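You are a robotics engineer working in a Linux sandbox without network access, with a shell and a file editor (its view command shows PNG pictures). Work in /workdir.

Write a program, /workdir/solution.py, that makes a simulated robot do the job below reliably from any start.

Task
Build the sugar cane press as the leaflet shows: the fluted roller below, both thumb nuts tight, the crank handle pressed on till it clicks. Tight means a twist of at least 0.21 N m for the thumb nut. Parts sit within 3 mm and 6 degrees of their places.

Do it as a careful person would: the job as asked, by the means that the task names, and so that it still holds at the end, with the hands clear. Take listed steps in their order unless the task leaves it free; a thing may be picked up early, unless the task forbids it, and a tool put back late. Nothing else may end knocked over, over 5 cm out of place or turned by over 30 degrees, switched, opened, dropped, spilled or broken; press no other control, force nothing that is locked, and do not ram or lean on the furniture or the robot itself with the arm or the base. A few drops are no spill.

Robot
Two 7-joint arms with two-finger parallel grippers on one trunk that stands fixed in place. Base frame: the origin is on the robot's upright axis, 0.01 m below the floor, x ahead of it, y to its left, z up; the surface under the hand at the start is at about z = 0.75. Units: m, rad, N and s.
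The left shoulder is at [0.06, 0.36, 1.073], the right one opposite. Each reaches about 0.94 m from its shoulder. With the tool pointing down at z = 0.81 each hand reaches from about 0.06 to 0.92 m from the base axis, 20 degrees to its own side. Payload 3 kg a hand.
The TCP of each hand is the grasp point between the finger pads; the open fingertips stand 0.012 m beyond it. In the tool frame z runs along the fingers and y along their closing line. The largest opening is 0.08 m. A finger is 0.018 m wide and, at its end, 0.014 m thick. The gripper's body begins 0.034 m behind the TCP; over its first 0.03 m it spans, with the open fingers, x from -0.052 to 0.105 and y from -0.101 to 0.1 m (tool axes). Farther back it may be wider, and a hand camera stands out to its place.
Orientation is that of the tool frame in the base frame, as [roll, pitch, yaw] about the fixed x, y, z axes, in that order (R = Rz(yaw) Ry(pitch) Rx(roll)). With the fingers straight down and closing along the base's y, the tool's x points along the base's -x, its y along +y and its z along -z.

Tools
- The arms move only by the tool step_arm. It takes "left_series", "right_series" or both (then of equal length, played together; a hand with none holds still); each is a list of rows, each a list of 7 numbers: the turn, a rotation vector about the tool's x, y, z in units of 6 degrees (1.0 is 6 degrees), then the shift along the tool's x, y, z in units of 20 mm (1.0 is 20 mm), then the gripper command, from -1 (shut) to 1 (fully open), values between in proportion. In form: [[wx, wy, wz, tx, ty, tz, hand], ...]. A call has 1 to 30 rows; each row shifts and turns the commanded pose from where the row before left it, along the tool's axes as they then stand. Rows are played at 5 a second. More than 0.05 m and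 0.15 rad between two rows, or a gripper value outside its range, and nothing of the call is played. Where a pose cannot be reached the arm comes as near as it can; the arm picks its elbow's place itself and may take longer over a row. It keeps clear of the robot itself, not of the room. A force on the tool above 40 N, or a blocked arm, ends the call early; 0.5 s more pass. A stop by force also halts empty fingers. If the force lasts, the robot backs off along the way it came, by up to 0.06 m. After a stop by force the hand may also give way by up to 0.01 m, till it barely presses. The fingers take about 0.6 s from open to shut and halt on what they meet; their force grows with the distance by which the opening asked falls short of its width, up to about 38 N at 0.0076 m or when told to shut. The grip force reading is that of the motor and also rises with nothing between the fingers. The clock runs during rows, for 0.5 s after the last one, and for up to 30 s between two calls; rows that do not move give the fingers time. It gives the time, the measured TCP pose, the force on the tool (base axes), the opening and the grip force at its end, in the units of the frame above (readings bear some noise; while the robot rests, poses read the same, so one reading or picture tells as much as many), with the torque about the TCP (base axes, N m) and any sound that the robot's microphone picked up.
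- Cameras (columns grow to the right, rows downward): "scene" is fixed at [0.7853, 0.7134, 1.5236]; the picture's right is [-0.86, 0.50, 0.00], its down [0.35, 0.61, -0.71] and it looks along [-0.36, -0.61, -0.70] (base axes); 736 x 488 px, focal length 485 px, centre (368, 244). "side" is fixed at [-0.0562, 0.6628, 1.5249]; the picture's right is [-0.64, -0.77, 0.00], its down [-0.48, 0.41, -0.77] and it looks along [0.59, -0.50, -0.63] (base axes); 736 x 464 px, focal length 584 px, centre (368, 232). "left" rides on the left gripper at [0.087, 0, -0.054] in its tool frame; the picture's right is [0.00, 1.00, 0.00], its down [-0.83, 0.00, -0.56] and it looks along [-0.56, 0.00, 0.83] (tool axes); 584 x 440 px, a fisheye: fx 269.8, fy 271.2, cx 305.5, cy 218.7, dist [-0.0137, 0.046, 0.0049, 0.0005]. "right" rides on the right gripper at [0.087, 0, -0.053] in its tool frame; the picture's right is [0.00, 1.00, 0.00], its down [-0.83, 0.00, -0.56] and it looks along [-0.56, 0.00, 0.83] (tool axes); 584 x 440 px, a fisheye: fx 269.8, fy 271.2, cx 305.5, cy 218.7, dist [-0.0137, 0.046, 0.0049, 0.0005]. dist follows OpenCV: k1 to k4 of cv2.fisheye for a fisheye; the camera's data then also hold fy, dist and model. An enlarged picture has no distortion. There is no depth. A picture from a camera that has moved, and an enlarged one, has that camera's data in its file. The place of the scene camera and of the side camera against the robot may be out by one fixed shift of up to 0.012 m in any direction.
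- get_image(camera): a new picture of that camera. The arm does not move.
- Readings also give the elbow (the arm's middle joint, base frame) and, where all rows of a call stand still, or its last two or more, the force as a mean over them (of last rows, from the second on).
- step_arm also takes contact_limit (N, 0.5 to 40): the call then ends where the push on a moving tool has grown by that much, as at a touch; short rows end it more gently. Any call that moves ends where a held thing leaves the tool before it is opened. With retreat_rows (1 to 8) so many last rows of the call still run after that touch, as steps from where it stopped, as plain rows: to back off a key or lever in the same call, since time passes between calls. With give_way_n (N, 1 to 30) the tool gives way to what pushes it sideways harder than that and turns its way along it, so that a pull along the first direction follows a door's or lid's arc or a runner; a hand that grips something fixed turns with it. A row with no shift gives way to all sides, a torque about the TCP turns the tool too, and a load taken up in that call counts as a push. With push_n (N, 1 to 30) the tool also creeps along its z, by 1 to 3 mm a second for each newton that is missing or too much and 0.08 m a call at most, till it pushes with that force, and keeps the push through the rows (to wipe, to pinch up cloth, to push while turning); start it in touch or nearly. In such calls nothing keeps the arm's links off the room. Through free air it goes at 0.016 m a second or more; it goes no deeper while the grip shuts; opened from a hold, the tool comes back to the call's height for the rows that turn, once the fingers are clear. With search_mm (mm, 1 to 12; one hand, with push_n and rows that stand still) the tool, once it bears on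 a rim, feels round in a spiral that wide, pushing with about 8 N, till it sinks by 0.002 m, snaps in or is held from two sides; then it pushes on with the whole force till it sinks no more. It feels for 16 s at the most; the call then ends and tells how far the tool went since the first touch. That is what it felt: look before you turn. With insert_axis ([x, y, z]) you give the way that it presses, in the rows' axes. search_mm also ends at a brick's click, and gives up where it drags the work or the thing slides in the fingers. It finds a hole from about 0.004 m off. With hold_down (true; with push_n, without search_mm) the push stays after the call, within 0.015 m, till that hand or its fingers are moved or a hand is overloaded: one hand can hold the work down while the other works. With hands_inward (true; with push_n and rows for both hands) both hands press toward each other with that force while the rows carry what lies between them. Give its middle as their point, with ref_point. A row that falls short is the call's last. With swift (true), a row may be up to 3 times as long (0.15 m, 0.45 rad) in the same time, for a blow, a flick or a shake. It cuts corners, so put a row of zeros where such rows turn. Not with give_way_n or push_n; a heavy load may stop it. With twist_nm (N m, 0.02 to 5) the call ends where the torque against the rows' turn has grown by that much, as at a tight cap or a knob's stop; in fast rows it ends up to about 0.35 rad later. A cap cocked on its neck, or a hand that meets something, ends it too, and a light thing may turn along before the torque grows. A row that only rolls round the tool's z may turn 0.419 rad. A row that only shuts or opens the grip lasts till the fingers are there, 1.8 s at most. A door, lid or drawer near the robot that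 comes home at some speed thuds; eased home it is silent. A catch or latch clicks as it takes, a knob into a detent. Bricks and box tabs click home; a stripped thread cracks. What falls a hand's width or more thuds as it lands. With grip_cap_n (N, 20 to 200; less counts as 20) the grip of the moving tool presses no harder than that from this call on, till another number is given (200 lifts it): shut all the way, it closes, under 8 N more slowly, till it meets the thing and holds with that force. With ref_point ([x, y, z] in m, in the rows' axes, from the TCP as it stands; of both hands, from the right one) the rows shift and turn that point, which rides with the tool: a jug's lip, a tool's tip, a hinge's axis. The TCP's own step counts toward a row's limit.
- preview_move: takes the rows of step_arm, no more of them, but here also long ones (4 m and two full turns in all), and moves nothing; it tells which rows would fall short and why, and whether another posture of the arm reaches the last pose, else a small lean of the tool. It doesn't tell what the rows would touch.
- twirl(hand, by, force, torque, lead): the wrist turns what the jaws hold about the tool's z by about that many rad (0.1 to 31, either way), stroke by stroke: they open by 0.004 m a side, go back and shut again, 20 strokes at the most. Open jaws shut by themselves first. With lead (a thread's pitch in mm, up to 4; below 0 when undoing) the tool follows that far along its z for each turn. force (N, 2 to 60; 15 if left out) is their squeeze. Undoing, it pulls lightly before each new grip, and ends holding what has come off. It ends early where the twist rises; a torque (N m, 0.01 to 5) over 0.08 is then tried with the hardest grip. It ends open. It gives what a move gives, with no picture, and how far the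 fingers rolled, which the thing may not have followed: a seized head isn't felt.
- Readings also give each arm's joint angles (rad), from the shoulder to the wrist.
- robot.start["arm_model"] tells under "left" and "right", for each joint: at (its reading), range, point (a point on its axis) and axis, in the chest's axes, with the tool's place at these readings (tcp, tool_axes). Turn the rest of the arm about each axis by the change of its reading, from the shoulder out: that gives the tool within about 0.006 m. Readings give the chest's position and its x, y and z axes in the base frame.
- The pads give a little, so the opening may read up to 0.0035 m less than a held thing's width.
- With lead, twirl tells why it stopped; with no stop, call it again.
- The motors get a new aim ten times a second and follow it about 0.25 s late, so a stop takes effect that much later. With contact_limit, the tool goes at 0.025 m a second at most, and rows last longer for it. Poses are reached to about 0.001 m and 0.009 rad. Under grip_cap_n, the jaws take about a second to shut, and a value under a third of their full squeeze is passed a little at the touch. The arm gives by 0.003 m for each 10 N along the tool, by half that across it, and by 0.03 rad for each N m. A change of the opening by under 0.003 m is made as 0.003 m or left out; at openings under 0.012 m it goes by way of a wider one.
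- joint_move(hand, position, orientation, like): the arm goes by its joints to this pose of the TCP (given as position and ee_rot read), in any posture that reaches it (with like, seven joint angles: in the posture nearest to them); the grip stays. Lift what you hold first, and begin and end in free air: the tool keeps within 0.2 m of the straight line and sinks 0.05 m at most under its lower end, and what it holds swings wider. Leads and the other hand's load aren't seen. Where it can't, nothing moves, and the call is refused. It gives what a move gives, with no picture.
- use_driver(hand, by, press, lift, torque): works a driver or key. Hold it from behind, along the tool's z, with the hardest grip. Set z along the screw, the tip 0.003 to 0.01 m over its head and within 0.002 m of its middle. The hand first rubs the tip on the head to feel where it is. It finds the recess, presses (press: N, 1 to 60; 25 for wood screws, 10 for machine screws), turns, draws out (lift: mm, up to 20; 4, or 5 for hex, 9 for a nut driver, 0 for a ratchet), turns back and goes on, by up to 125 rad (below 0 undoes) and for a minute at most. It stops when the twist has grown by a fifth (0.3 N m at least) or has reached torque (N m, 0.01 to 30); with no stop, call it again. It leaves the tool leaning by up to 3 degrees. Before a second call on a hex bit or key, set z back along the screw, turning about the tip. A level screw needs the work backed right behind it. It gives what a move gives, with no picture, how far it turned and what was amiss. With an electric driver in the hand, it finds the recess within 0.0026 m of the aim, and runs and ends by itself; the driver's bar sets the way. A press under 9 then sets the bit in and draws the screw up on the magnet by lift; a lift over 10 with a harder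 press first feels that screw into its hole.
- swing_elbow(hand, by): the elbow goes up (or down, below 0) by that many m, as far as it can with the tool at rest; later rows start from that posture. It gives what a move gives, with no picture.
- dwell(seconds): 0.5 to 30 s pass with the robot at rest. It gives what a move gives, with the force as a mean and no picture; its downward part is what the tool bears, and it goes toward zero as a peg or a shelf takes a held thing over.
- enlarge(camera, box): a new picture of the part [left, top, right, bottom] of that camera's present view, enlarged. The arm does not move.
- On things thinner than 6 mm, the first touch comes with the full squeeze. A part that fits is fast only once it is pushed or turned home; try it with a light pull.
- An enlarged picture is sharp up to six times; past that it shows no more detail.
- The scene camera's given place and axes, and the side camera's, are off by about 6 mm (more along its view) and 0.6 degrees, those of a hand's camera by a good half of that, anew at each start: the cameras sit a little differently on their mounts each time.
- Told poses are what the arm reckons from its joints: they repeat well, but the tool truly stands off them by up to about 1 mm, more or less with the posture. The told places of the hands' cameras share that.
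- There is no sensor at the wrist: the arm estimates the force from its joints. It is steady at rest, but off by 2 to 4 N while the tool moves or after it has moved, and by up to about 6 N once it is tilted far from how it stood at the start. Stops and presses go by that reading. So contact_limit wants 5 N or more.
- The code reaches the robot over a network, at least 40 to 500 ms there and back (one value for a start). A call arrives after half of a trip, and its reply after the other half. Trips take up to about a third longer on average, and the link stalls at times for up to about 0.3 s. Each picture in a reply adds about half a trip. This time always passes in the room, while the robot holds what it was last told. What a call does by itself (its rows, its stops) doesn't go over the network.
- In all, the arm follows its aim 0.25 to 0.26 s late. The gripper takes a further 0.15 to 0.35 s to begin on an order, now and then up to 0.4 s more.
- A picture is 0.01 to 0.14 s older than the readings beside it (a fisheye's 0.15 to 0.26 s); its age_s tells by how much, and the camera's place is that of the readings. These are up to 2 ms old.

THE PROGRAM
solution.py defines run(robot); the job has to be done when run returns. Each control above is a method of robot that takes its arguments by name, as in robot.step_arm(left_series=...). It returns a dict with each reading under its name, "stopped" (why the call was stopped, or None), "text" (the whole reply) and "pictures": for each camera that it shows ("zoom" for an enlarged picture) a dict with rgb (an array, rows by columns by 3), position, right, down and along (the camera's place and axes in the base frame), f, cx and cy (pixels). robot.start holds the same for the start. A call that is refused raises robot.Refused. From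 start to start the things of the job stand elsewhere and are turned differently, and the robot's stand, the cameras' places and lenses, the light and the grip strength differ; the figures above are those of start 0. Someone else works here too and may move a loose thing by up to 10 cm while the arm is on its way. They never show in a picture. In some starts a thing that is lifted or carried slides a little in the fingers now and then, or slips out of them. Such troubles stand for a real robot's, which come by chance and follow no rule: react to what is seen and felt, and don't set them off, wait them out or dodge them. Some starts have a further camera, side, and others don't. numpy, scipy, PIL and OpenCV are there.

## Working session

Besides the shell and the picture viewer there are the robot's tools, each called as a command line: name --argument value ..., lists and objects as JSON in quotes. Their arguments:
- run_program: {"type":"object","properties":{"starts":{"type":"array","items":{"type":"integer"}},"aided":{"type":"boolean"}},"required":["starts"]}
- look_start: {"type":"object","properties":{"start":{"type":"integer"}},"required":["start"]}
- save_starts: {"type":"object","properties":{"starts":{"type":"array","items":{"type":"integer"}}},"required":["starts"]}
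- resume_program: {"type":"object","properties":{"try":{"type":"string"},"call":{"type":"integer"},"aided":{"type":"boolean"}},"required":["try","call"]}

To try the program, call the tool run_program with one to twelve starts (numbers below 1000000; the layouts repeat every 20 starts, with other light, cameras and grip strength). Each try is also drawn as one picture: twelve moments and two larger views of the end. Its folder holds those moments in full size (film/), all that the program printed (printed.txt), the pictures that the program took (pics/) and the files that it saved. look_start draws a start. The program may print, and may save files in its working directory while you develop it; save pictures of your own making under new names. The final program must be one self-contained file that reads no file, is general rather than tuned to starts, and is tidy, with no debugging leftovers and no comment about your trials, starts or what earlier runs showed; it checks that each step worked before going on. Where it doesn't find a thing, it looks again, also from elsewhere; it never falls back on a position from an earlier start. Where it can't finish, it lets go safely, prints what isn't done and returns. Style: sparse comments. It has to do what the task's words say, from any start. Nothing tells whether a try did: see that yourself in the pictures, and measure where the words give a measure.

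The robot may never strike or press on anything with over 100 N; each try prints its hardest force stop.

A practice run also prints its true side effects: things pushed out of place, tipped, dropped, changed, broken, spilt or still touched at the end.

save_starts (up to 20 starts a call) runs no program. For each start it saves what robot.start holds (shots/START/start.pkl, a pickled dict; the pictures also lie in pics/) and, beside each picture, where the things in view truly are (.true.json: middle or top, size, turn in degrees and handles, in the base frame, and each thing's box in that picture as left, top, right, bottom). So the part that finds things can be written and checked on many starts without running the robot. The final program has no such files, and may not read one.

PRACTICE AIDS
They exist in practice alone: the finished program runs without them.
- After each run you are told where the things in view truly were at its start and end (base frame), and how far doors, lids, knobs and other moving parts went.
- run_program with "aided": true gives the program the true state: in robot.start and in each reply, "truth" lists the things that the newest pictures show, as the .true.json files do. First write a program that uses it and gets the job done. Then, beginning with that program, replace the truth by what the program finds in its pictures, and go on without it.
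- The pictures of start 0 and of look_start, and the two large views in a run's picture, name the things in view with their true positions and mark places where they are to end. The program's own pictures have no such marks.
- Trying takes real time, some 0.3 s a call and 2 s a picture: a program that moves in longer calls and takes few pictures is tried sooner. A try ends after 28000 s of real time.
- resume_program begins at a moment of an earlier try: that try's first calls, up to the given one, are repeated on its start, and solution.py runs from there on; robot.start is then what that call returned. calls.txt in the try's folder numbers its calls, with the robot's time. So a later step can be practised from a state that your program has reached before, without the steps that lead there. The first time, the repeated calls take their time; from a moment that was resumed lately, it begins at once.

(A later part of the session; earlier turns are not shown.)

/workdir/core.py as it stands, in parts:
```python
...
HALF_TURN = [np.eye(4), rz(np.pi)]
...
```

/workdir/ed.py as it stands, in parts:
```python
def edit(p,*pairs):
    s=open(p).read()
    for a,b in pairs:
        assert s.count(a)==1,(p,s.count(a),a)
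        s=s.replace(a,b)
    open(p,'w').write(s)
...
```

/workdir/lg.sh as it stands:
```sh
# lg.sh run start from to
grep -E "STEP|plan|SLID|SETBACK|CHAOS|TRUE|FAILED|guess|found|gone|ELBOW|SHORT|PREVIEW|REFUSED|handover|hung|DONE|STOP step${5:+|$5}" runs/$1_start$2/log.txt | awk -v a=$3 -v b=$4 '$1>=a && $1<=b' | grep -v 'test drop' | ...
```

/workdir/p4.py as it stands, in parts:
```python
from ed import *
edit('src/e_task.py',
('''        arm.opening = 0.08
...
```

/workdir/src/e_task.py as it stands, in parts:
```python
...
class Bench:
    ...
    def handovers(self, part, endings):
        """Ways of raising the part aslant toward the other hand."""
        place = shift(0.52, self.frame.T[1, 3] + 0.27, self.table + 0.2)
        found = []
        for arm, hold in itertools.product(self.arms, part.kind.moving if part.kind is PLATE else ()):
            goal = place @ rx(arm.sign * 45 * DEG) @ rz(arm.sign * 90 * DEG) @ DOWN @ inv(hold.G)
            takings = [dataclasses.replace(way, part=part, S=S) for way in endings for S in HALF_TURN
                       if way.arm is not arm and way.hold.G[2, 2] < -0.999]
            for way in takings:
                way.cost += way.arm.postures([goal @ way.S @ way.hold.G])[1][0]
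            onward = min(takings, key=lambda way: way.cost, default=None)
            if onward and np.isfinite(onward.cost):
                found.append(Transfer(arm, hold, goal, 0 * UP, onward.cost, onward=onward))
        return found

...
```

```bash
cd /workdir && cat > /tmp/e6.py <<'E'
from ed import *
edit('src/e_task.py',
 ("""            takings = [dataclasses.replace(way, part=part, S=S) for way in endings for S in HALF_TURN
                       if way.arm is not arm and way.hold.G[2, 2] < -0.999]
""","""            takings = [dataclasses.replace(way, part=part, S=S, opening=way.hold.wide)
                       for way in endings for S in HALF_TURN if way.arm is not arm and way.hold.G[2, 2] < -0.999]
"""))
E
PYTHONPATH=. python3 /tmp/e6.py; python3 mk.py 12; bash lg.sh 040 255 1085 1125 "carry|taken|in hand|gripped"; echo; bash lg.sh 040 255 440 602 "sighted|gripped"; echo; bash lg.sh 040 255 195 215 "carry|gripped|put down";  echo; bash lg.sh 040 245 1092 1290 "carry|gripped|put down|sighted|seated"; cat lay.py
```

```text
1085 guess feed plate 0.96 [-206.6 1.7 3.1 -5.2 89.8 4.4]
1094 found feed plate [-206.6 1.6 3. -4.6 90.1 5. ] 0.98
1094 plan left cost 1.41 width 0.0115 [ 304. -156. 750. 0. 0. 0. 3.] [520. 98. 936. -45. -0. -0. -90.]
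1105 gripped [-0.25 0.09 -0.42 0.01 0.09 0.24] width 11.2 30.8
1108 in hand 0.93 0.93 0.93 [-0.04 -0.07 0.19 0.18 -0.12 -0.09] 
1110 handover 0.94 [ 0.38 -1.34 0.31 -0.01 0.05 -0.11]
1113 taken 0.005 [-1.88 -0.09 0.56] [-2.12 2.17 0.03]
1118 carry 43 [122, 122, 113, 119, 121, 130, 136, 138, 113, 113, 123, 213, 213, 279, 216]
1119 STOP step_arm stopped in row 5 (right hand): the force on the tool passed its limit at 46 N (the readings are from after the stop); the
1119 SETBACK the right hand didn't arrive (stopped in row 5 (right hand): the force on the tool passed its limit at 46 N (the readings are f
1120 carry 24 [123, 114, 113, 119, 121, 121, 119, 116]
1122 in hand 0.97 0.97 0.97 [ 0.23 0.21 -0.11 0.06 0.07 -0.21] 

 440 TRUE short block (-5, 125, 11) [-1. 23.] -44 tilt 180
 440 TRUE short block (-141, 249, 11) [-1. 23.] 65 tilt 0
 446 gone short block 0.03
 446 guess short block 0.84 [-141.8 250. -0.6 0. 0. 155.3]
 455 gone short block 0.03
 455 found short block [-141.9 249.8 -0.4 0. -0. 155.4] 0.83
 455 found short block [-240. 219.9 74.8 -69.4 69.2 69.4] 0.82
 455 plan right cost 0.75 width 0.022 [333. 86. 762. -7. -12. -0. 152.] [ 464. -107. 895. 1. 14. 0. -3.]
 460 sighted 0.85 [ 0.3 -0.39 0.15 0. 0. 0.04]
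 462 sighted 0.87 [ 0.32 0.06 -0.29 -0. -0. 0.1 ]
 466 gripped [-0.6 -0.11 0.24 0.07 0.18 -0.26] width 21.7 31.2
 482 STEP 6 short block 1169.8 1392
 482 plan right cost 1.08 width 0.022 [235. 87. 811. -52. 3. 0. 87.] [ 456. -237. 895. 2. 38. 0. 177.]
 485 sighted 0.17 [-7.58 9.01 0.02 -0. 0. -0.1 ]
 485 SETBACK the short block isn't where it was seen
 486 SHORT right hand out of reach, approached as far as the arm can: row 2 (row 2: the arm would meet the other arm; short by 0.023 m and 0
 495 guess short block 0.69 [ -7.4 125.3 25.1 165.8 70.1 0. ]
 504 found short block [ -5. 124.8 22.5 165.7 70.2 -0. ] 0.83
 504 plan right stop cost 3.99 width 0.022 [474. -36. 756. -30. 33. 0. 43.] [308. 17. 771. 3. 45. 0. 177.]
 507 sighted 0.9 [0.09 0.11 0.77 0. 0. 0. ]
 509 sighted 0.92 [-0.03 -0.29 -0.25 0. 0. -0.03]
 513 gripped [ 0.54 0.51 0.13 -0.09 -0.19 0.16] width 21.7 30.7
 518 STOP step_arm stopped in row 8 (right hand): the arm was blocked (hand on something outside); the commanded pose is now the measured on
 520 plan right cost 1.23 width 0.022 [285. 18. 755. -3. -52. -0. 177.] [ 456. -237. 895. 2. 38. 0. 177.]
 523 sighted 0.78 [ 2.98 3.87 -1.1 -0. 0. 1. ]
 525 sighted 0.81 [-0.02 -0.05 -4.47 -0. 0. 0.02]
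 525 SETBACK no room to take the short block this way
 528 plan left stop cost 3.14 width 0.022 [ 293. 22. 765. -2. -54. -0. -182.] [ 593. 121. 757. 2. 36. 0. -183.]
 529 PREVIEW left hand would fall short: row 3, 4, 5, 6, 7, 8, 9, 10, 11, 12 (row 3: joint 2, 4 at its end (1 is at the shoulder); short by 
 530 PREVIEW left hand would fall short: row 3, 4, 5, 6, 7 (row 3: joint 2, 4 at its end (1 is at the shoulder); short by 0.008 m and 0.035 
 530 plan right stop cost 3.33 width 0.022 [302. 21. 760. 1. 18. 0. -2.] [583. 111. 766. -16. -8. -0. 117.]
 533 sighted 0.86 [ 0.19 0.12 5.38 -0. 0. -0.12]
 535 sighted 0.91 [-0.05 -0.21 0.1 0. -0. 0.08]
 539 gripped [ 0.11 0.07 0.02 -0.02 -0.01 0.27] width 22.0 31.4
 546 plan right cost 1.23 width 0.022 [589. 98. 755. 46. 23. 0. -63.] [ 456. -237. 895. 2. 38. 0. 177.]
 550 sighted 0.79 [ 0.35 -0.85 -1.7 0. -0. 0.46]
 552 sighted 0.77 [-0.37 0.44 -3.89 0. 0. 0.02]
 552 SETBACK no room to take the short block this way
 555 plan right stop cost 3.08 width 0.022 [583. 111. 760. 0. -0. 0. 117.] [583. 111. 766. -0. 0. 0. 117.]
 558 sighted 0.87 [ 0.61 -0.18 5.43 0. 0. 0. ]
 560 sighted 0.9 [-0.29 0.1 0.27 -0. 0. 0.32]
 564 gripped [-0.11 0.15 0.43 0. -0.02 0.04] width 22.0 31.3
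 571 plan right cost 1.23 width 0.022 [589. 98. 755. 46. 23. 0. -63.] [ 456. -237. 895. 2. 38. 0. 177.]
 575 sighted 0.79 [-0.09 -0.48 -1.31 0. -0. -0.42]
 577 sighted 0.81 [-0.14 0.35 -3.98 0. 0. -0.08]
 577 SETBACK no room to take the short block this way
 580 plan right stop cost 3.08 width 0.022 [582. 111. 760. 0. -0. 0. 116.] [583. 111. 766. -0. 0. 0. 117.]
 583 sighted 0.89 [ 0.29 0.1 4.96 -0. 0. 0.18]
 585 sighted 0.9 [-0.19 -0.4 0.56 -0. 0. -0.01]
 589 gripped [ 0.05 -0.33 0.13 -0.04 0.34 0.02] width 22.0 30.9
 596 plan right cost 1.23 width 0.022 [589. 98. 755. 46. 23. 0. -63.] [ 456. -237. 895. 2. 38. 0. 177.]
 600 sighted 0.8 [ 0.77 0.15 -1.52 0. -0. -0.43]
 602 sighted 0.78 [-0.53 0.43 -3.84 0. 0. 0.04]
 602 SETBACK no room to take the short block this way
 602 FAILED 6 no room to take the short block this way
 602 STEP 7 top bridge 1492.2 1836
 602 plan right cost 0.37 width 0.014 [435. 82. 761. -0. 0. 0. -1.] [ 460. -172. 918. 0. -0. 0. 87.]

 201 STEP 3 tall block 461.4 536
 201 plan left stop cost 5.37 width 0.053 [461. 34. 754. -36. 5. 0. -99.] [603. 112. 771. 54. -3. 0. -93.]
 210 gripped [ 0.07 -0.54 -0.07 -0.11 0.03 0.15] width 52.4 30.4
 211 carry 19 [38, 42, 48, 52, 53, 53, 64]
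 212 STOP step_arm stopped in row 18 (left hand): the arm was blocked; the commanded pose is now the measured one
 212 SETBACK the left hand didn't arrive (stopped in row 18 (left hand): the arm was blocked; the commanded pose is now the measured one)
 213 carry 17 [53, 53, 51, 47, 42, 55]
 215 in hand 0.78 0.89 0.61 [-1.93 -0.35 0.17 -0.04 -2.02 -0.27] SLID

1092 TRUE short block (114, 94, 11) [-0. 23.] 11 tilt 0
1092 TRUE short block (-30, 161, 11) [-0. 23.] 73 tilt 180
1098 guess short block 0.69 [-28.7 162.2 26.1 25.8 178.1 0. ]
1107 found short block [ -28.8 162.4 25.5 -25.7 -178.2 0. ] 0.83
1107 plan right stop cost 3.62 width 0.022 [463. 119. 766. -18. -51. -0. 161.] [448. 194. 779. 20. 30. 0. 147.]
1111 sighted 0.82 [-1.23 -0.12 -1.19 -0. -0. -0.17]
1113 sighted 0.91 [0.3 0.09 0.14 0. 0. 0.01]
1117 gripped [ 0.9 -0.77 0.04 0.25 0.12 -0.14] width 21.8 28.5
1118 carry 18 [37, 46, 51, 54, 54, 51]
1119 STOP step_arm stopped in row 19 (right hand): the arm was blocked (hand on something outside); the commanded pose is now the measured o
1119 SETBACK the right hand didn't arrive (stopped in row 19 (right hand): the arm was blocked (hand on something outside); the commanded po
1120 carry 18 [50, 53, 54, 52, 48, 40]
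1124 put down [ 0.4 0.99 0.43 -0.05 -0.12 0.17]
1129 plan left stop cost 5.73 width 0.038 [ 479. 121. 765. -34. 12. 0. -110.] [448. 193. 763. 3. 54. 0. -3.]
1132 sighted 0.9 [ 0.52 0.17 0.45 0. 0. -0.09]
1134 sighted 0.91 [-0.16 0.15 -0.29 0. 0. 0.04]
1138 gripped [ 0.59 0.25 -0.31 0.37 -0.22 0.08] width 38.0 28.3
1139 carry 26 [36, 40, 44, 45, 46, 46, 44, 40, 35]
1143 put down [ 1.26 -0.32 0.24 0.19 -0.23 0.11]
1145 plan right stop cost 3.04 width 0.038 [430. 194. 763. -3. -54. -0. 177.] [459. 192. 764. 2. 36. 0. 177.]
1151 sighted 0.72 [ 0.65 1.84 -3.95 0. -0. -1.29]
1153 sighted 0.79 [-0.35 -1.28 1.68 -0. -0. 1.26]
1157 gripped [ 0.49 0.69 -0.72 0.07 0.2 -0.1 ] width 38.0 28.1
1158 carry 16 [34, 39, 41, 41, 39, 50]
1162 put down [-0.32 0.19 1.31 -0.03 -0.12 -0.38]
1164 plan right cost 0.00 width 0.022 [451. 193. 770. 0. -0. 0. 87.] [501. 15. 903. -0. -0. -0. -3.]
1167 sighted 0.88 [ 0.21 0.7 1.15 -0. -0. -0.13]
1169 sighted 0.9 [ 0.23 -0.12 0.18 -0. 0. 0.09]
1173 gripped [ 1.03 0.21 -0.45 -0.13 -0.37 -0.08] width 21.5 28.3
1174 carry 22 [39, 39, 39, 83, 151, 178, 219, 213]
1186 seated 0.89 [-0.4 0.4 -0. 0. -0. -0.1] high 0.65 [ 0.1 0.2 1.2 -0.1 0. -0.2]
1186 STEP 6 short block 3400.3 5039
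1198 guess short block 0.53 [ -8.6 -250. 74.6 90. 2.6 2.6]
1221 guess short block 0.44 [ 74.9 153.1 41.9 19. -117.3 -117.3]
1234 guess short block 0.44 [ 94.5 -31.8 55.1 -13.5 -17. 141.4]
1247 guess short block 0.56 [ 70.8 -10.9 35.1 8.3 128.5 63.5]
1269 guess short block 0.35 [122.9 -43.3 8.9 40. -20.3 139.4]
1283 guess short block 0.4 [ 80. 157.7 25.5 70.7 -61.2 -52.3]
1283 SETBACK no short block is in sight
# layouts from truth, for offline planning
import sys,types,glob
from core import *
import core
from tr import truth
def frames():
    if os.path.exists('frames.pkl'): return pickle.load(open('frames.pkl','rb'))
    out={}
    for s in range(20):
        st,T=truth(s)
        f=sorted(glob.glob(f'runs/01[079]_start{s}/state00.pkl'))
        if f: d=pickle.load(open(f[-1],'rb')); out[s]=(d['fixed'][0][1],d['fixed'][1][1],d['loose']); continue
        z=np.median([t['foot_top_z'][0] for t in T])
        F=find_frame([View(st['pictures'][c],np.zeros(6)) for c in ('scene','side') if c in st['pictures']],z)
        print(s,F and (show(F.T),F.score),len(T))
        if not F: continue
        F=levelled(F.T); F[2,3]=z; L=F@shift(0.29); loose=[]
        for t in T:
            c=np.array(t['centre'])
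            if 'leaflet' in t['name'] and 'cane' in t['name']: L=shift(c[0],c[1],z)@rz((t['yaw']+90)*DEG)
            for i,k in enumerate(ORDER):
                if k.name==t['name']:
                    yaw=t['yaw'] if k is CRANK else (t['yaw']+90)%180-90 if k in (FLUTED,SMOOTH) else t['yaw']+90
                    P=rz(yaw*DEG)@k.faces[0][0]; m=carry(P,k.model.middle); loose.append((i,shift(c[0]-m[0],c[1]-m[1],z)@P,0.9,0))
        out[s]=(F,L,loose)
    pickle.dump(out,open('frames.pkl','wb')); return out
def make(s):
    F,L,loose=frames()[s]; st,_=truth(s)
    job=Assembly(types.SimpleNamespace(start=st)); job.frame=Thing(FRAME,F); job.table=F[2,3]
    job.loose=[Thing(ORDER[k].model,T,ORDER[k],sc,True) for k,T,sc,f in loose]
    job.fixed=[job.frame,Thing(LEAFLET,L),Thing(SURROUNDINGS,F)]+[Thing(p.kind.rest,p.T) for p in job.loose if p.kind.rest]
    job.make_way=lambda arm:None
    for a in job.arms: a.reaches=lambda g:True; a.frame=F
    job.trace=[]
    def search(*a): raise Setback("in sight")
    job.search=search
    def pick(t): job.trace.append(t); job.loose.remove(t.part)
    def put(t,goal): t.part.T=goal; job.loose.append(t.part)
    job.pick,job.put_down,job.hand_over=pick,put,lambda t:job.trace.append(t.onward)
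    return job
def step(job,kind,seat):
    job.trace.clear(); t0=time.time()
    goals=[job.frame.T@seat@ry(r*DEG) for r in ((0,20,-20,180,160,200) if kind is CRANK else (0,))]
    try: job.fetch(kind,seat); r=''
    except Setback as e: r='-' if 'in sight' in str(e) else 'FAIL'
    job.built.append(Thing(kind.model,goals[0],kind))
    return kind.name[:2]+':'+r+'>'.join('%s%s%.1f'%(t.arm.name[0].upper(),'(%s)'%t.part.kind.name[:2]*t.stopover,t.cost) for t in job.trace)+(' %ds'%(time.time()-t0) if time.time()-t0>8 else '')
if __name__=='__main__':
    for s in map(int,sys.argv[1:]):
        if s not in frames(): continue
        job=make(s); print(s,*[step(job,k,seat) for k in ORDER for seat in k.seats],flush=True)
```

```bash
cd /workdir && wc -l src/*.py && cat src/e_task.py | sed -n 1,420p
```

```text
   249 src/a_geom.py
   248 src/b_parts.py
   413 src/c_vision.py
   204 src/d_arm.py
   884 src/e_task.py
    54 src/x_collect.py
    75 src/x_dev.py
    23 src/x_run.py
  2150 total
# ---------------------------------------------------------------- the job

@dataclasses.dataclass(eq=False)
class Transfer:
    """An arm takes a part, turned by its symmetry S, to its seat, to the table, or onward to the other hand.

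    back: from where it is brought up to the goal. away: the way it is lifted. held: its pose in the tool's axes.
    """
    arm: Arm
    hold: Hold
    goal: np.ndarray
    back: np.ndarray
    cost: float
    stopover: bool = False
    onward: object = None
    part: Thing = None
    S: np.ndarray = None
    away: np.ndarray = None
    opening: float = None
    held: np.ndarray = None

    @property
    def grasp(self):
        return self.part.T @ self.S @ self.hold.G

    @property
    def holding(self):
        return self.hold.fits(self.arm.width)

    @property
    def load(self):
        return carry(self.held, self.part.model.point[::5])

    @property
    def T(self):
        return self.arm.T @ self.held


class Terrain:
    """How high things reach over each spot of the table, with their outlines widened by a margin."""
    CELL = 4 * MM

    def __init__(self, frame, things, margin):
        self.to_cells = np.diag([1 / self.CELL, 1 / self.CELL, 1, 1]) @ shift(0.7, 0.7) @ inv(frame)
        patches, height = [], np.zeros((400, 300), np.float32)
        for thing in things:
            for shell in thing.model.shells:
                points = carry(self.to_cells @ thing.T, shell)
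                for top in np.arange(points[:, 2].max(), 0, -0.02):
                    patches.append((top, points[points[:, 2] > top - 0.02, :2]))
        for top, points in sorted(patches, key=lambda patch: patch[0]):
            cv2.fillConvexPoly(height, cv2.convexHull(points.round().astype(np.int32)), float(top))
        size = 2 * round(margin / self.CELL) + 1
        self.height = cv2.dilate(height, cv2.getStructuringElement(cv2.MORPH_ELLIPSE, (size, size)))

    def headroom(self, points):
        cells = carry(self.to_cells, points)
        u, v = (np.clip(cells[..., k].round().astype(int), 0, self.height.shape[1 - k] - 1) for k in (0, 1))
        return cells[..., 2] - self.height[v, u]

    def least_headroom(self, poses, points):
        return np.array([self.headroom(carry(T, points)).min() for T in poses])


class Bench:
    """What is known of the table, and the moves over it."""

    def __init__(self, robot):
        state = dict(robot.start)
        self.arms = [Arm(robot, name, state) for name in ("right", "left")]
        self.table, self.frame, self.carried = 0.75, None, None
        self.fixed, self.built, self.loose, self.missed, self.shunned = [], [], [], [], []

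    def things(self, without=None):
        return [thing for thing in self.fixed + self.built + self.loose if thing is not without]

    def terrain(self, margin, without=None):
        return Terrain(self.frame.T, self.things(without), margin)

    def clearance(self, points, without=None, reach=0.008):
        reach = min(reach, points[:, 2].min() - self.table + 0.002)
        for thing in self.things(without):
            reach = thing.distance(points, reach)
        return reach

    def hand_clearance(self, T, width, part):
        return self.clearance(carry(T, np.vstack([HAND_BODY, finger_points(width)])), part)

    def spares_forearm(self, arm, poses):
        return self.clearance(np.vstack(arm.postures(poses)[2]), reach=0.07) > FOREARM_RADIUS + 0.01

    def release_room(self, T, width, part, most_short):
        """The hand's clearance on its way down to T, and how far short of T it has to stop for that."""
        for short in np.arange(0, most_short + MM / 2, MM):
            room = self.hand_clearance(shift(z=short) @ T, width, part)
            if room >= 2 * MM:
                break
        above = (self.hand_clearance(shift(z=short + z) @ T, width, part) for z in np.arange(0.01, 0.1, 0.015))
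        return min(room, *above), short

    def park(self, arm):
        middle = self.frame.T[1, 3] if self.frame else 0.0
        y = np.clip(middle - 0.42, -0.56, -0.4) if arm.name == "right" else 0.56
        goal = shift(0.35, y, self.table + 0.56) @ DOWN
        if apart(arm.T, goal)[0] > 0.03:
            with contextlib.suppress(Setback):
                arm.rise(self.table + 0.35)
            if arm.T[2, 3] < self.table + 0.25:
                arm.move(*self.route(arm, arm.T, pose(0.4 * offset(arm.T, goal)[:3]) @ arm.T))
            arm.swing(goal)

    def make_way(self, arm):
        self.park(next(other for other in self.arms if other is not arm))

    def route(self, arm, start, goal, load=None):
        """Up, across at the least height that clears everything, and down."""
        points = np.vstack([HAND_BODY[::4], finger_points(0.08)[::2], finger_points(0)[::2]])
        if load is not None:
            points = np.vstack([points, load])
        near = apart(start, goal)[0] < 0.08 and apart(start, goal)[1] < 0.3
        floor = max(T[2, 3] - carry(T, points)[:, 2].min() for T in (start, goal)) + (0.03 if near else 0.07)
        for height in self.table + floor + np.arange(0, 0.3, 0.02):
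            a, b = (shift(z=max(0, height - T[2, 3])) @ T for T in (start, goal))
            poses = [a, *arm.course([b], 0.025, 0.2, a, eased=False)]
            swept = np.vstack([carry(T, points) for T in poses])
            if self.clearance(swept, reach=0.02) >= 0.02 and self.spares_forearm(arm, poses):
                break
        return [a, b, goal]

    def travel(self, arm, goal):
        self.make_way(arm)
        arm.move(*self.route(arm, arm.T, goal))

    def on_press(self, point):
        return (np.abs(carry(inv(self.frame.T), point)) < FRAME.point.max(0))[:2].all()

    def on_bench(self, xs, ys):
        return carry(self.frame.T, [(x, y, 0) for x in xs for y in ys])

    def low_routes(self, transfer, goal):
        """Ways with one bend, first those that keep the load lowest over free table and away from its edge."""
        arm, start, load = transfer.arm, transfer.arm.T, transfer.load[::3]
        tight, terrain, broad = map(self.terrain, (0.004, 0.016, FOREARM_RADIUS))
        points = np.vstack([HAND_BODY[::5], finger_points(transfer.hold.width)[::3], load])
        a, b = arm.split(start), arm.split(goal)
        places = [a + t * (b - a) for t in (0.2, 0.5, 0.8)]
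        places += list(self.on_bench((-0.16, -0.1, 0, 0.12), np.arange(-0.3, 0.31, 0.075)))
        bends = [arm.join(np.r_[place[:2], self.table + 0.1, (a + share * (b - a))[3:]])
                 for place in places for share in (0, 0.5, 1)]
        routes = []
        for bend, strain in zip(bends, arm.postures(bends)[1]):
            if strain < 1.5:
                poses = np.array([start, *arm.course([bend, goal], 0.016, 0.12, eased=False)])
                headroom = np.r_[tight.least_headroom(poses[:2], points), terrain.least_headroom(poses[2:], points)]
                poses[:, 2, 3] = maximum_filter1d(poses[:, 2, 3] - headroom + 0.014, 3)
                middles = (poses @ transfer.held @ np.r_[transfer.part.model.middle, 1])[:, :3]
                drop = middles[:, 2] - self.table
                to_edge = carry(inv(self.frame.T), middles)[:, 0] - BENCH_TOP[0, 0]
                risk = drop + 0.1 * (terrain.headroom(middles) < drop - MM) + np.maximum(0.04 + drop - to_edge, 0)
                steps = np.linalg.norm(np.diff(middles, axis=0), axis=1).clip(0.016)
                routes.append((steps @ (risk[1:] + risk[:-1]) + 0.02 * strain, poses))
        routes = sorted(routes, key=lambda route: route[0])[:12]
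        for k, (risk, poses) in enumerate(routes):
            lift = np.maximum(FOREARM_RADIUS + 0.02 - broad.headroom(arm.postures(poses)[2]).min(1), 0)
            poses[:, 2, 3] = np.maximum(poses[:, 2, 3], maximum_filter1d((poses[:, 2, 3] + lift) * (lift > 0), 3))
            routes[k] = risk + 0.032 * lift.sum(), [*poses, goal]
        return [route for _, route in sorted(routes, key=lambda route: route[0])]

    def bring(self, transfer, goal):
        """Carries the held part to the goal."""
        arm, goal = transfer.arm, goal @ inv(transfer.held)
        for route in self.low_routes(transfer, goal)[::3]:
            if arm.reaches([*route[:-2:len(route) // 24 + 1], *route[-2:]]):
                note("  carry", len(route), [int((T[2, 3] - self.table) / MM) for T in route[::3]])  #dev
                chaos(transfer, route)  #dev
                return arm.move(*route, stride=0.03, eased=False)
        note("  carry high")  #dev
        return arm.move(*self.route(arm, arm.T, goal, transfer.load), stride=0.025)

    def go_look(self, target, distance, slant=0, turn=0, arms=None, screens=()):
        """Brings a camera to see the target past the screens, from about that side. Gives its arm, or None."""
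        choices, ring = [], target + np.c_[arc(0, 0, 0.025, end=300, step=60), np.zeros(6)]
        for arm in arms or self.arms:
            ways = list(itertools.product(range(-90, 91, 15), range(-24, 49, 8)))
            poses = [arm.aim(target, distance, arm.azimuth(target) + t * DEG, s * DEG) for t, s in ways]
            costs = arm.postures(poses)[1] + np.abs(np.subtract(ways, (turn, slant))) @ [0.02, 0.05]
            for k, screen in itertools.product(np.flatnonzero(costs < 5), screens):
                costs[k] += 3 * screen.hides(ring, (poses[k] @ arm.camera)[:3, 3]).mean()
            choices += [(cost + np.linalg.norm(arm.T[:3, 3] - target), arm, T) for cost, T in zip(costs, poses)]
        tried = 0
        for cost, arm, T in sorted(choices, key=lambda choice: choice[0]):
            if np.isinf(cost) or tried == 6:
                break
            if self.hand_clearance(T, 0.08, None) >= 0.008 and self.spares_forearm(arm, [T]):
                tried += 1
                self.make_way(arm)
                if arm.reaches(self.route(arm, arm.T, T)):
                    self.travel(arm, T)
                    return arm
        return None

    def overviews(self, spots, arms, slant=0):
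        found = (self.go_look(np.array([x, y, self.table]), 0.46, slant, 0, arms) for x, y in spots)
        return [arm.view() for arm in found if arm]

    def close_ups(self, target, distance, radius=None):
        views, arms = [], None
        for slant, turn in ((0, 0), (24, 45), (24, -45)):
            arm = self.go_look(target, distance, slant, turn, arms, [self.frame])
            if arm:
                views, arms = views + [arm.view([target], radius) if radius else arm.view()], [arm]
        return views

    def find_frame(self):
        for spot in ((0.55, -0.1), (0.72, -0.2), (0.45, -0.35), (0.55, 0.15), (0.55, 0.4)):
            views = self.overviews([spot], self.arms[:1] if spot[1] < 0 else self.arms[1:])
            self.frame = find_frame(views, self.table) if views else None
            if self.frame:
                self.fixed = [self.frame]
                return
        raise Setback("the press frame wasn't found")

    def calibrate(self, arm):
        views = []
        for turn, slant in ((0, 5), (-60, 35), (0, 45), (60, 35), (30, 20), (-30, 20), (0, -10)):
            if self.go_look(carry(self.frame.T, [0, 0, 0.075]), 0.36, slant, turn, [arm]):
                views.append(arm.view(self.frame.points(20), 0.015))
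                arm.frame = calibrate(self.frame.T, views, arm.mount) if len(views) >= 4 else None
                if arm.frame is not None:
                    backward = np.argmax([fit(FRAME, arm.frame @ S, views, ANCHORED, 0.002)[1] for S in HALF_TURN])
                    self.frame.T, self.table = levelled(arm.frame @ HALF_TURN[backward]), arm.frame[2, 3]
                    if not backward:
                        note("calibrated", arm.name, show(arm.frame), arm.mount / MM)  #dev
                        return views
        raise Setback(f"the {arm.name} camera's views of the frame don't agree")

    def tour(self, arm, spread=1.0, slant=0):
        """Views of this arm's half of the table."""
        across = np.repeat((-0.04, -0.3) if arm.name == "right" else (0.18, 0.42), 2)
        spots = carry(self.frame.T, spread * np.c_[(-0.12, 0.12, 0.12, -0.12), across, np.zeros(4)])
        return self.overviews(spots[:, :2], [arm], slant)

    def survey(self):
        self.loose = []
        self.find_frame()
        close, views = [], []
        for arm in self.arms:
            close += self.calibrate(arm)
            views += self.tour(arm)
        leaflet = find_leaflet(views + close, self.frame.T)
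        self.fixed += [leaflet, Thing(SURROUNDINGS, self.frame.T)]
        close.clear()
        for part in find_parts(views, self.frame.T, [self.frame, leaflet]):
            self.adopt(part)
        self.fixed += [Thing(part.kind.rest, part.T) for part in self.loose if part.kind.rest]
        for kind in ORDER:
            for _ in kind.seats[len(self.at_hand(kind)):]:
                with contextlib.suppress(Setback):
                    self.search(kind, views=views)

    def screens(self, without=None):
        return [thing for thing in [self.frame, *self.built, *self.loose] if thing is not without]

    def at_hand(self, kind):
        return [part for part in self.loose if part.kind is kind and part.score > SURE]

    def adopt(self, part):
        """Adds a part to the loose ones, in place of those that were seen less clearly."""
        note("  found", part.kind.name, show(inv(self.frame.T) @ part.T), round(part.score, 2))  #dev
        self.loose = [other for other in self.loose if other.score > SURE or not part.overlaps(other)] + [part]
        alike = sorted((other for other in self.loose if other.kind is part.kind), key=lambda other: -other.score)
        for extra in alike[len(part.kind.seats) - sum(other.kind is part.kind for other in self.built):]:
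            self.loose.remove(extra)

    def misses(self, part):
        """How often such a part was sought in vain at that place."""
        return sum(part.kind is other.kind and part.overlaps(other) for other in self.missed)

    def review(self, views):
        """Follows the loose parts that the views show. Gives those that are no longer there."""
        gone = []
        for part in self.loose:
            near = best_views(part.model, part.T, views, self.screens(part), 0.8)
            seen = self.sighting(part, near, 0.009) if near else part
            if seen.score > max(SURE, part.score - 0.2):
                part.T, part.score = seen.T, seen.score
            elif near:
                note("  gone", part.kind.name, round(seen.score, 2))  #dev
                part.score = min(seen.score, SURE)
                gone.append(part)
        return gone

    def spot(self, kind, views, lifts=(0.004,), guess=None):
        """The likeliest part of this kind that isn't known yet."""
        known = [thing for thing in self.things()
                 if thing.model is not SURROUNDINGS and (not thing.kind or thing.score > SURE)]
        found = find_tumbled(kind, views, self.frame.T, known, lifts)
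        for part in found:
            part.score -= 0.08 * self.misses(part) + 0.12 * bool(guess and not part.overlaps(guess))
        return max(found, key=lambda part: part.score, default=Thing(kind.model, None, kind, 0))

    def lookouts(self, place, views):
        """Sets of views, each with the heights at which to seek: near the place, on the press, all over the table."""
        if views:
            yield views, [0.004]
        if place is not None:
            yield self.close_ups(np.r_[place[:2], self.table + 0.02], 0.4), [0.004]
            if np.linalg.norm((place - self.frame.middle)[:2]) < 0.15:
                yield self.close_ups(self.frame.middle, 0.36), np.arange(0.01, 0.18, 0.026)
        for way, arm in itertools.product(((1, 0), (1.3, 16), (0.7, -16)), self.arms):
            yield self.tour(arm, *way), [0.004]

    def search(self, kind, place=None, views=None):
        """Finds a part in any pose, looks at it closely, and follows up what it has pushed aside."""
        count = len(self.at_hand(kind))
        if place is None:
            place = next((part.middle for part in self.loose if part.kind is kind and part.score <= SURE), None)
        for views, lifts in self.lookouts(place, views):
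            self.review(views)
            if len(self.at_hand(kind)) > count:
                return
            guess = self.spot(kind, views, lifts)
            note("  guess", kind.name, round(guess.score, 2), guess.T is not None and show(inv(self.frame.T) @ guess.T))  #dev
            if guess.score > 0.48:
                views = self.close_ups(guess.middle, 0.3, kind.model.radius + 0.075)
                gone, part = self.review(views), self.spot(kind, views, [guess.bottom - self.table], guess)
                if part.score > SURE:
                    for v in views[1:2]: snap("found", v, part)  #dev
                    self.adopt(part)
                    for moved in (self.spot(other.kind, views) for other in gone):
                        if moved.score > SURE + 0.07:
                            self.adopt(moved)
                    return
                self.missed.append(guess)
        raise Setback(f"no {kind.name} is in sight")

    def effort(self, poses, fair=True):
        """For each arm and tool pose, the cost of working there; infinite where it can't."""
        poses, terrain = np.array(poses), self.terrain(0.07)
        costs = np.full((2, *poses.shape[:-2]), np.inf)
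        fair = fair & (poses[..., 2, 2] < -0.55) & (np.abs(poses[..., 2, 1]) < 0.55)
        for cost, arm in zip(costs, self.arms if fair.any() else ()):
            _, strain, forearm = arm.postures(poses[fair])
            for k in np.flatnonzero(np.isfinite(strain) & (terrain.headroom(forearm).min(1) < 0.07)):
                room = self.clearance(forearm[k], reach=0.07)
                strain[k] += 150 * (0.07 - room) if room > FOREARM_RADIUS else np.inf
            lean = np.arccos(-poses[fair][:, 2, 2].clip(-1))
            cost[fair] = 0.4 * (strain + arm.postures(shift(z=0.1) @ poses[fair])[1] + lean)
        return costs

    def way_out(self, kind):
        return -self.frame.T[:3, 1] if kind is CRANK else UP

    def endings(self, part, seat):
        """The ways of holding a part in its seat."""
        kind = part.kind
        back = kind.stages[0] * self.way_out(kind)
        rolls = (0, 20, -20, 180, 160, 200) if kind is CRANK else (0,)
        goals = [self.frame.T @ seat @ ry(roll * DEG) for roll in rolls]
        costs, found = self.effort([[goal @ hold.G for hold in kind.fitting] for goal in goals]), []
        for g, h in np.argwhere(np.isfinite(costs).any(0)):
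            hold = kind.fitting[h]
            room, short = self.release_room(goals[g] @ hold.G, hold.loose, part, kind.short)
            extra = hold.cost + 0.05 * (8 - room / MM) * (short == 0) + 0.03 * short / MM
            found += [Transfer(arm, hold, goals[g], back, cost + extra)
                      for arm, cost in zip(self.arms, costs[:, g, h]) if np.isfinite(cost) and room >= 2 * MM]
        return found

    def free_spots(self, part, count=3):
        spots = self.on_bench(np.arange(-0.16, 0.25, 0.02), np.arange(-0.46, 0.47, 0.02))
        taken = [-self.terrain(margin, part).headroom(spots)
                 for margin in (part.model.radius + 0.025, 0.07, 0.1, 0.13, 0.17)]
        reach = [np.abs(np.linalg.norm(spots[:, :2] - arm.pivots[0, :2], axis=1) - 0.55) for arm in self.arms]
        distance = np.linalg.norm(spots - part.middle, axis=1)
        costs = 9 * (taken[0] > MM) + sum(taken) + sum(np.maximum(reach, 0.08)) + 0.2 * distance
        for _ in range(count):
            if costs.min() < 9:
                spot = spots[costs.argmin()]
                costs += 9 * (np.linalg.norm(spots - spot, axis=1) < 0.13)
                yield spot

    def stopovers(self, part, endings):
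        """Ways of setting the part down on the table, costed by all the new grips that its seat is then away."""
        kind, terrain = part.kind, self.terrain(0.008, part)
        moving = [hold for hold in kind.moving if kind.model.distance(carry(hold.G, HAND_BODY), 4 * MM) >= 4 * MM]
        stops = [pose(spot) @ rz(heading(self.frame.T) + yaw) @ face for spot in self.free_spots(part)
                 for face, period in kind.faces if np.abs(face[2, :3]).max() > 0.99
                 for yaw in np.arange(0, period - 0.01, 30 * DEG)]
        if not (moving and stops and endings):
            return []
        goals = np.array([[T @ S for S in kind.symmetries] for T in stops])

        def costs(holds):
            """By arm, stop, symmetry and hold."""
            poses = goals[:, :, None] @ [hold.G for hold in holds]
            fair = (poses[..., 2, 2] < -0.55) & (np.abs(poses[..., 2, 1]) < 0.1)
            for h, hold in enumerate(holds):
                points = np.vstack([HAND_BODY[::2], finger_points(hold.wide)])
                fair[fair[..., h], h] = terrain.least_headroom(poses[fair[..., h], h], points) > 0.5 * MM
            return self.effort(poses, fair) + [hold.cost for hold in holds]

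        last, grips = costs(kind.fitting).min(2), costs(moving)
        to_go = np.min([last[self.arms.index(way.arm), :, kind.fitting.index(way.hold)] + way.cost
                        for way in endings], 0)
        for _ in range(3):
            onward = (grips.min(2) + to_go[:, None]).min(1, keepdims=True)
            to_go = np.minimum(to_go, (grips.min(2) + onward).min((0, 2)) + 2)
        totals = grips + to_go[:, None, None] + 2
        return [Transfer(arm, hold, goals[n, totals[a, n, :, h].argmin()], 0.03 * UP, totals[a, n, :, h].min(), True)
                for a, arm in enumerate(self.arms) for h, hold in enumerate(moving)
                for n in totals[a, :, :, h].min(1).argsort()[:3] if np.isfinite(totals[a, n, :, h].min())]

    def handovers(self, part, endings):
        """Ways of raising the part aslant toward the other hand."""
        place = shift(0.52, self.frame.T[1, 3] + 0.27, self.table + 0.2)
        found = []
        for arm, hold in itertools.product(self.arms, part.kind.moving if part.kind is PLATE else ()):
            goal = place @ rx(arm.sign * 45 * DEG) @ rz(arm.sign * 90 * DEG) @ DOWN @ inv(hold.G)
            takings = [dataclasses.replace(way, part=part, S=S, opening=way.hold.wide)
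                       for way in endings for S in HALF_TURN if way.arm is not arm and way.hold.G[2, 2] < -0.999]
```

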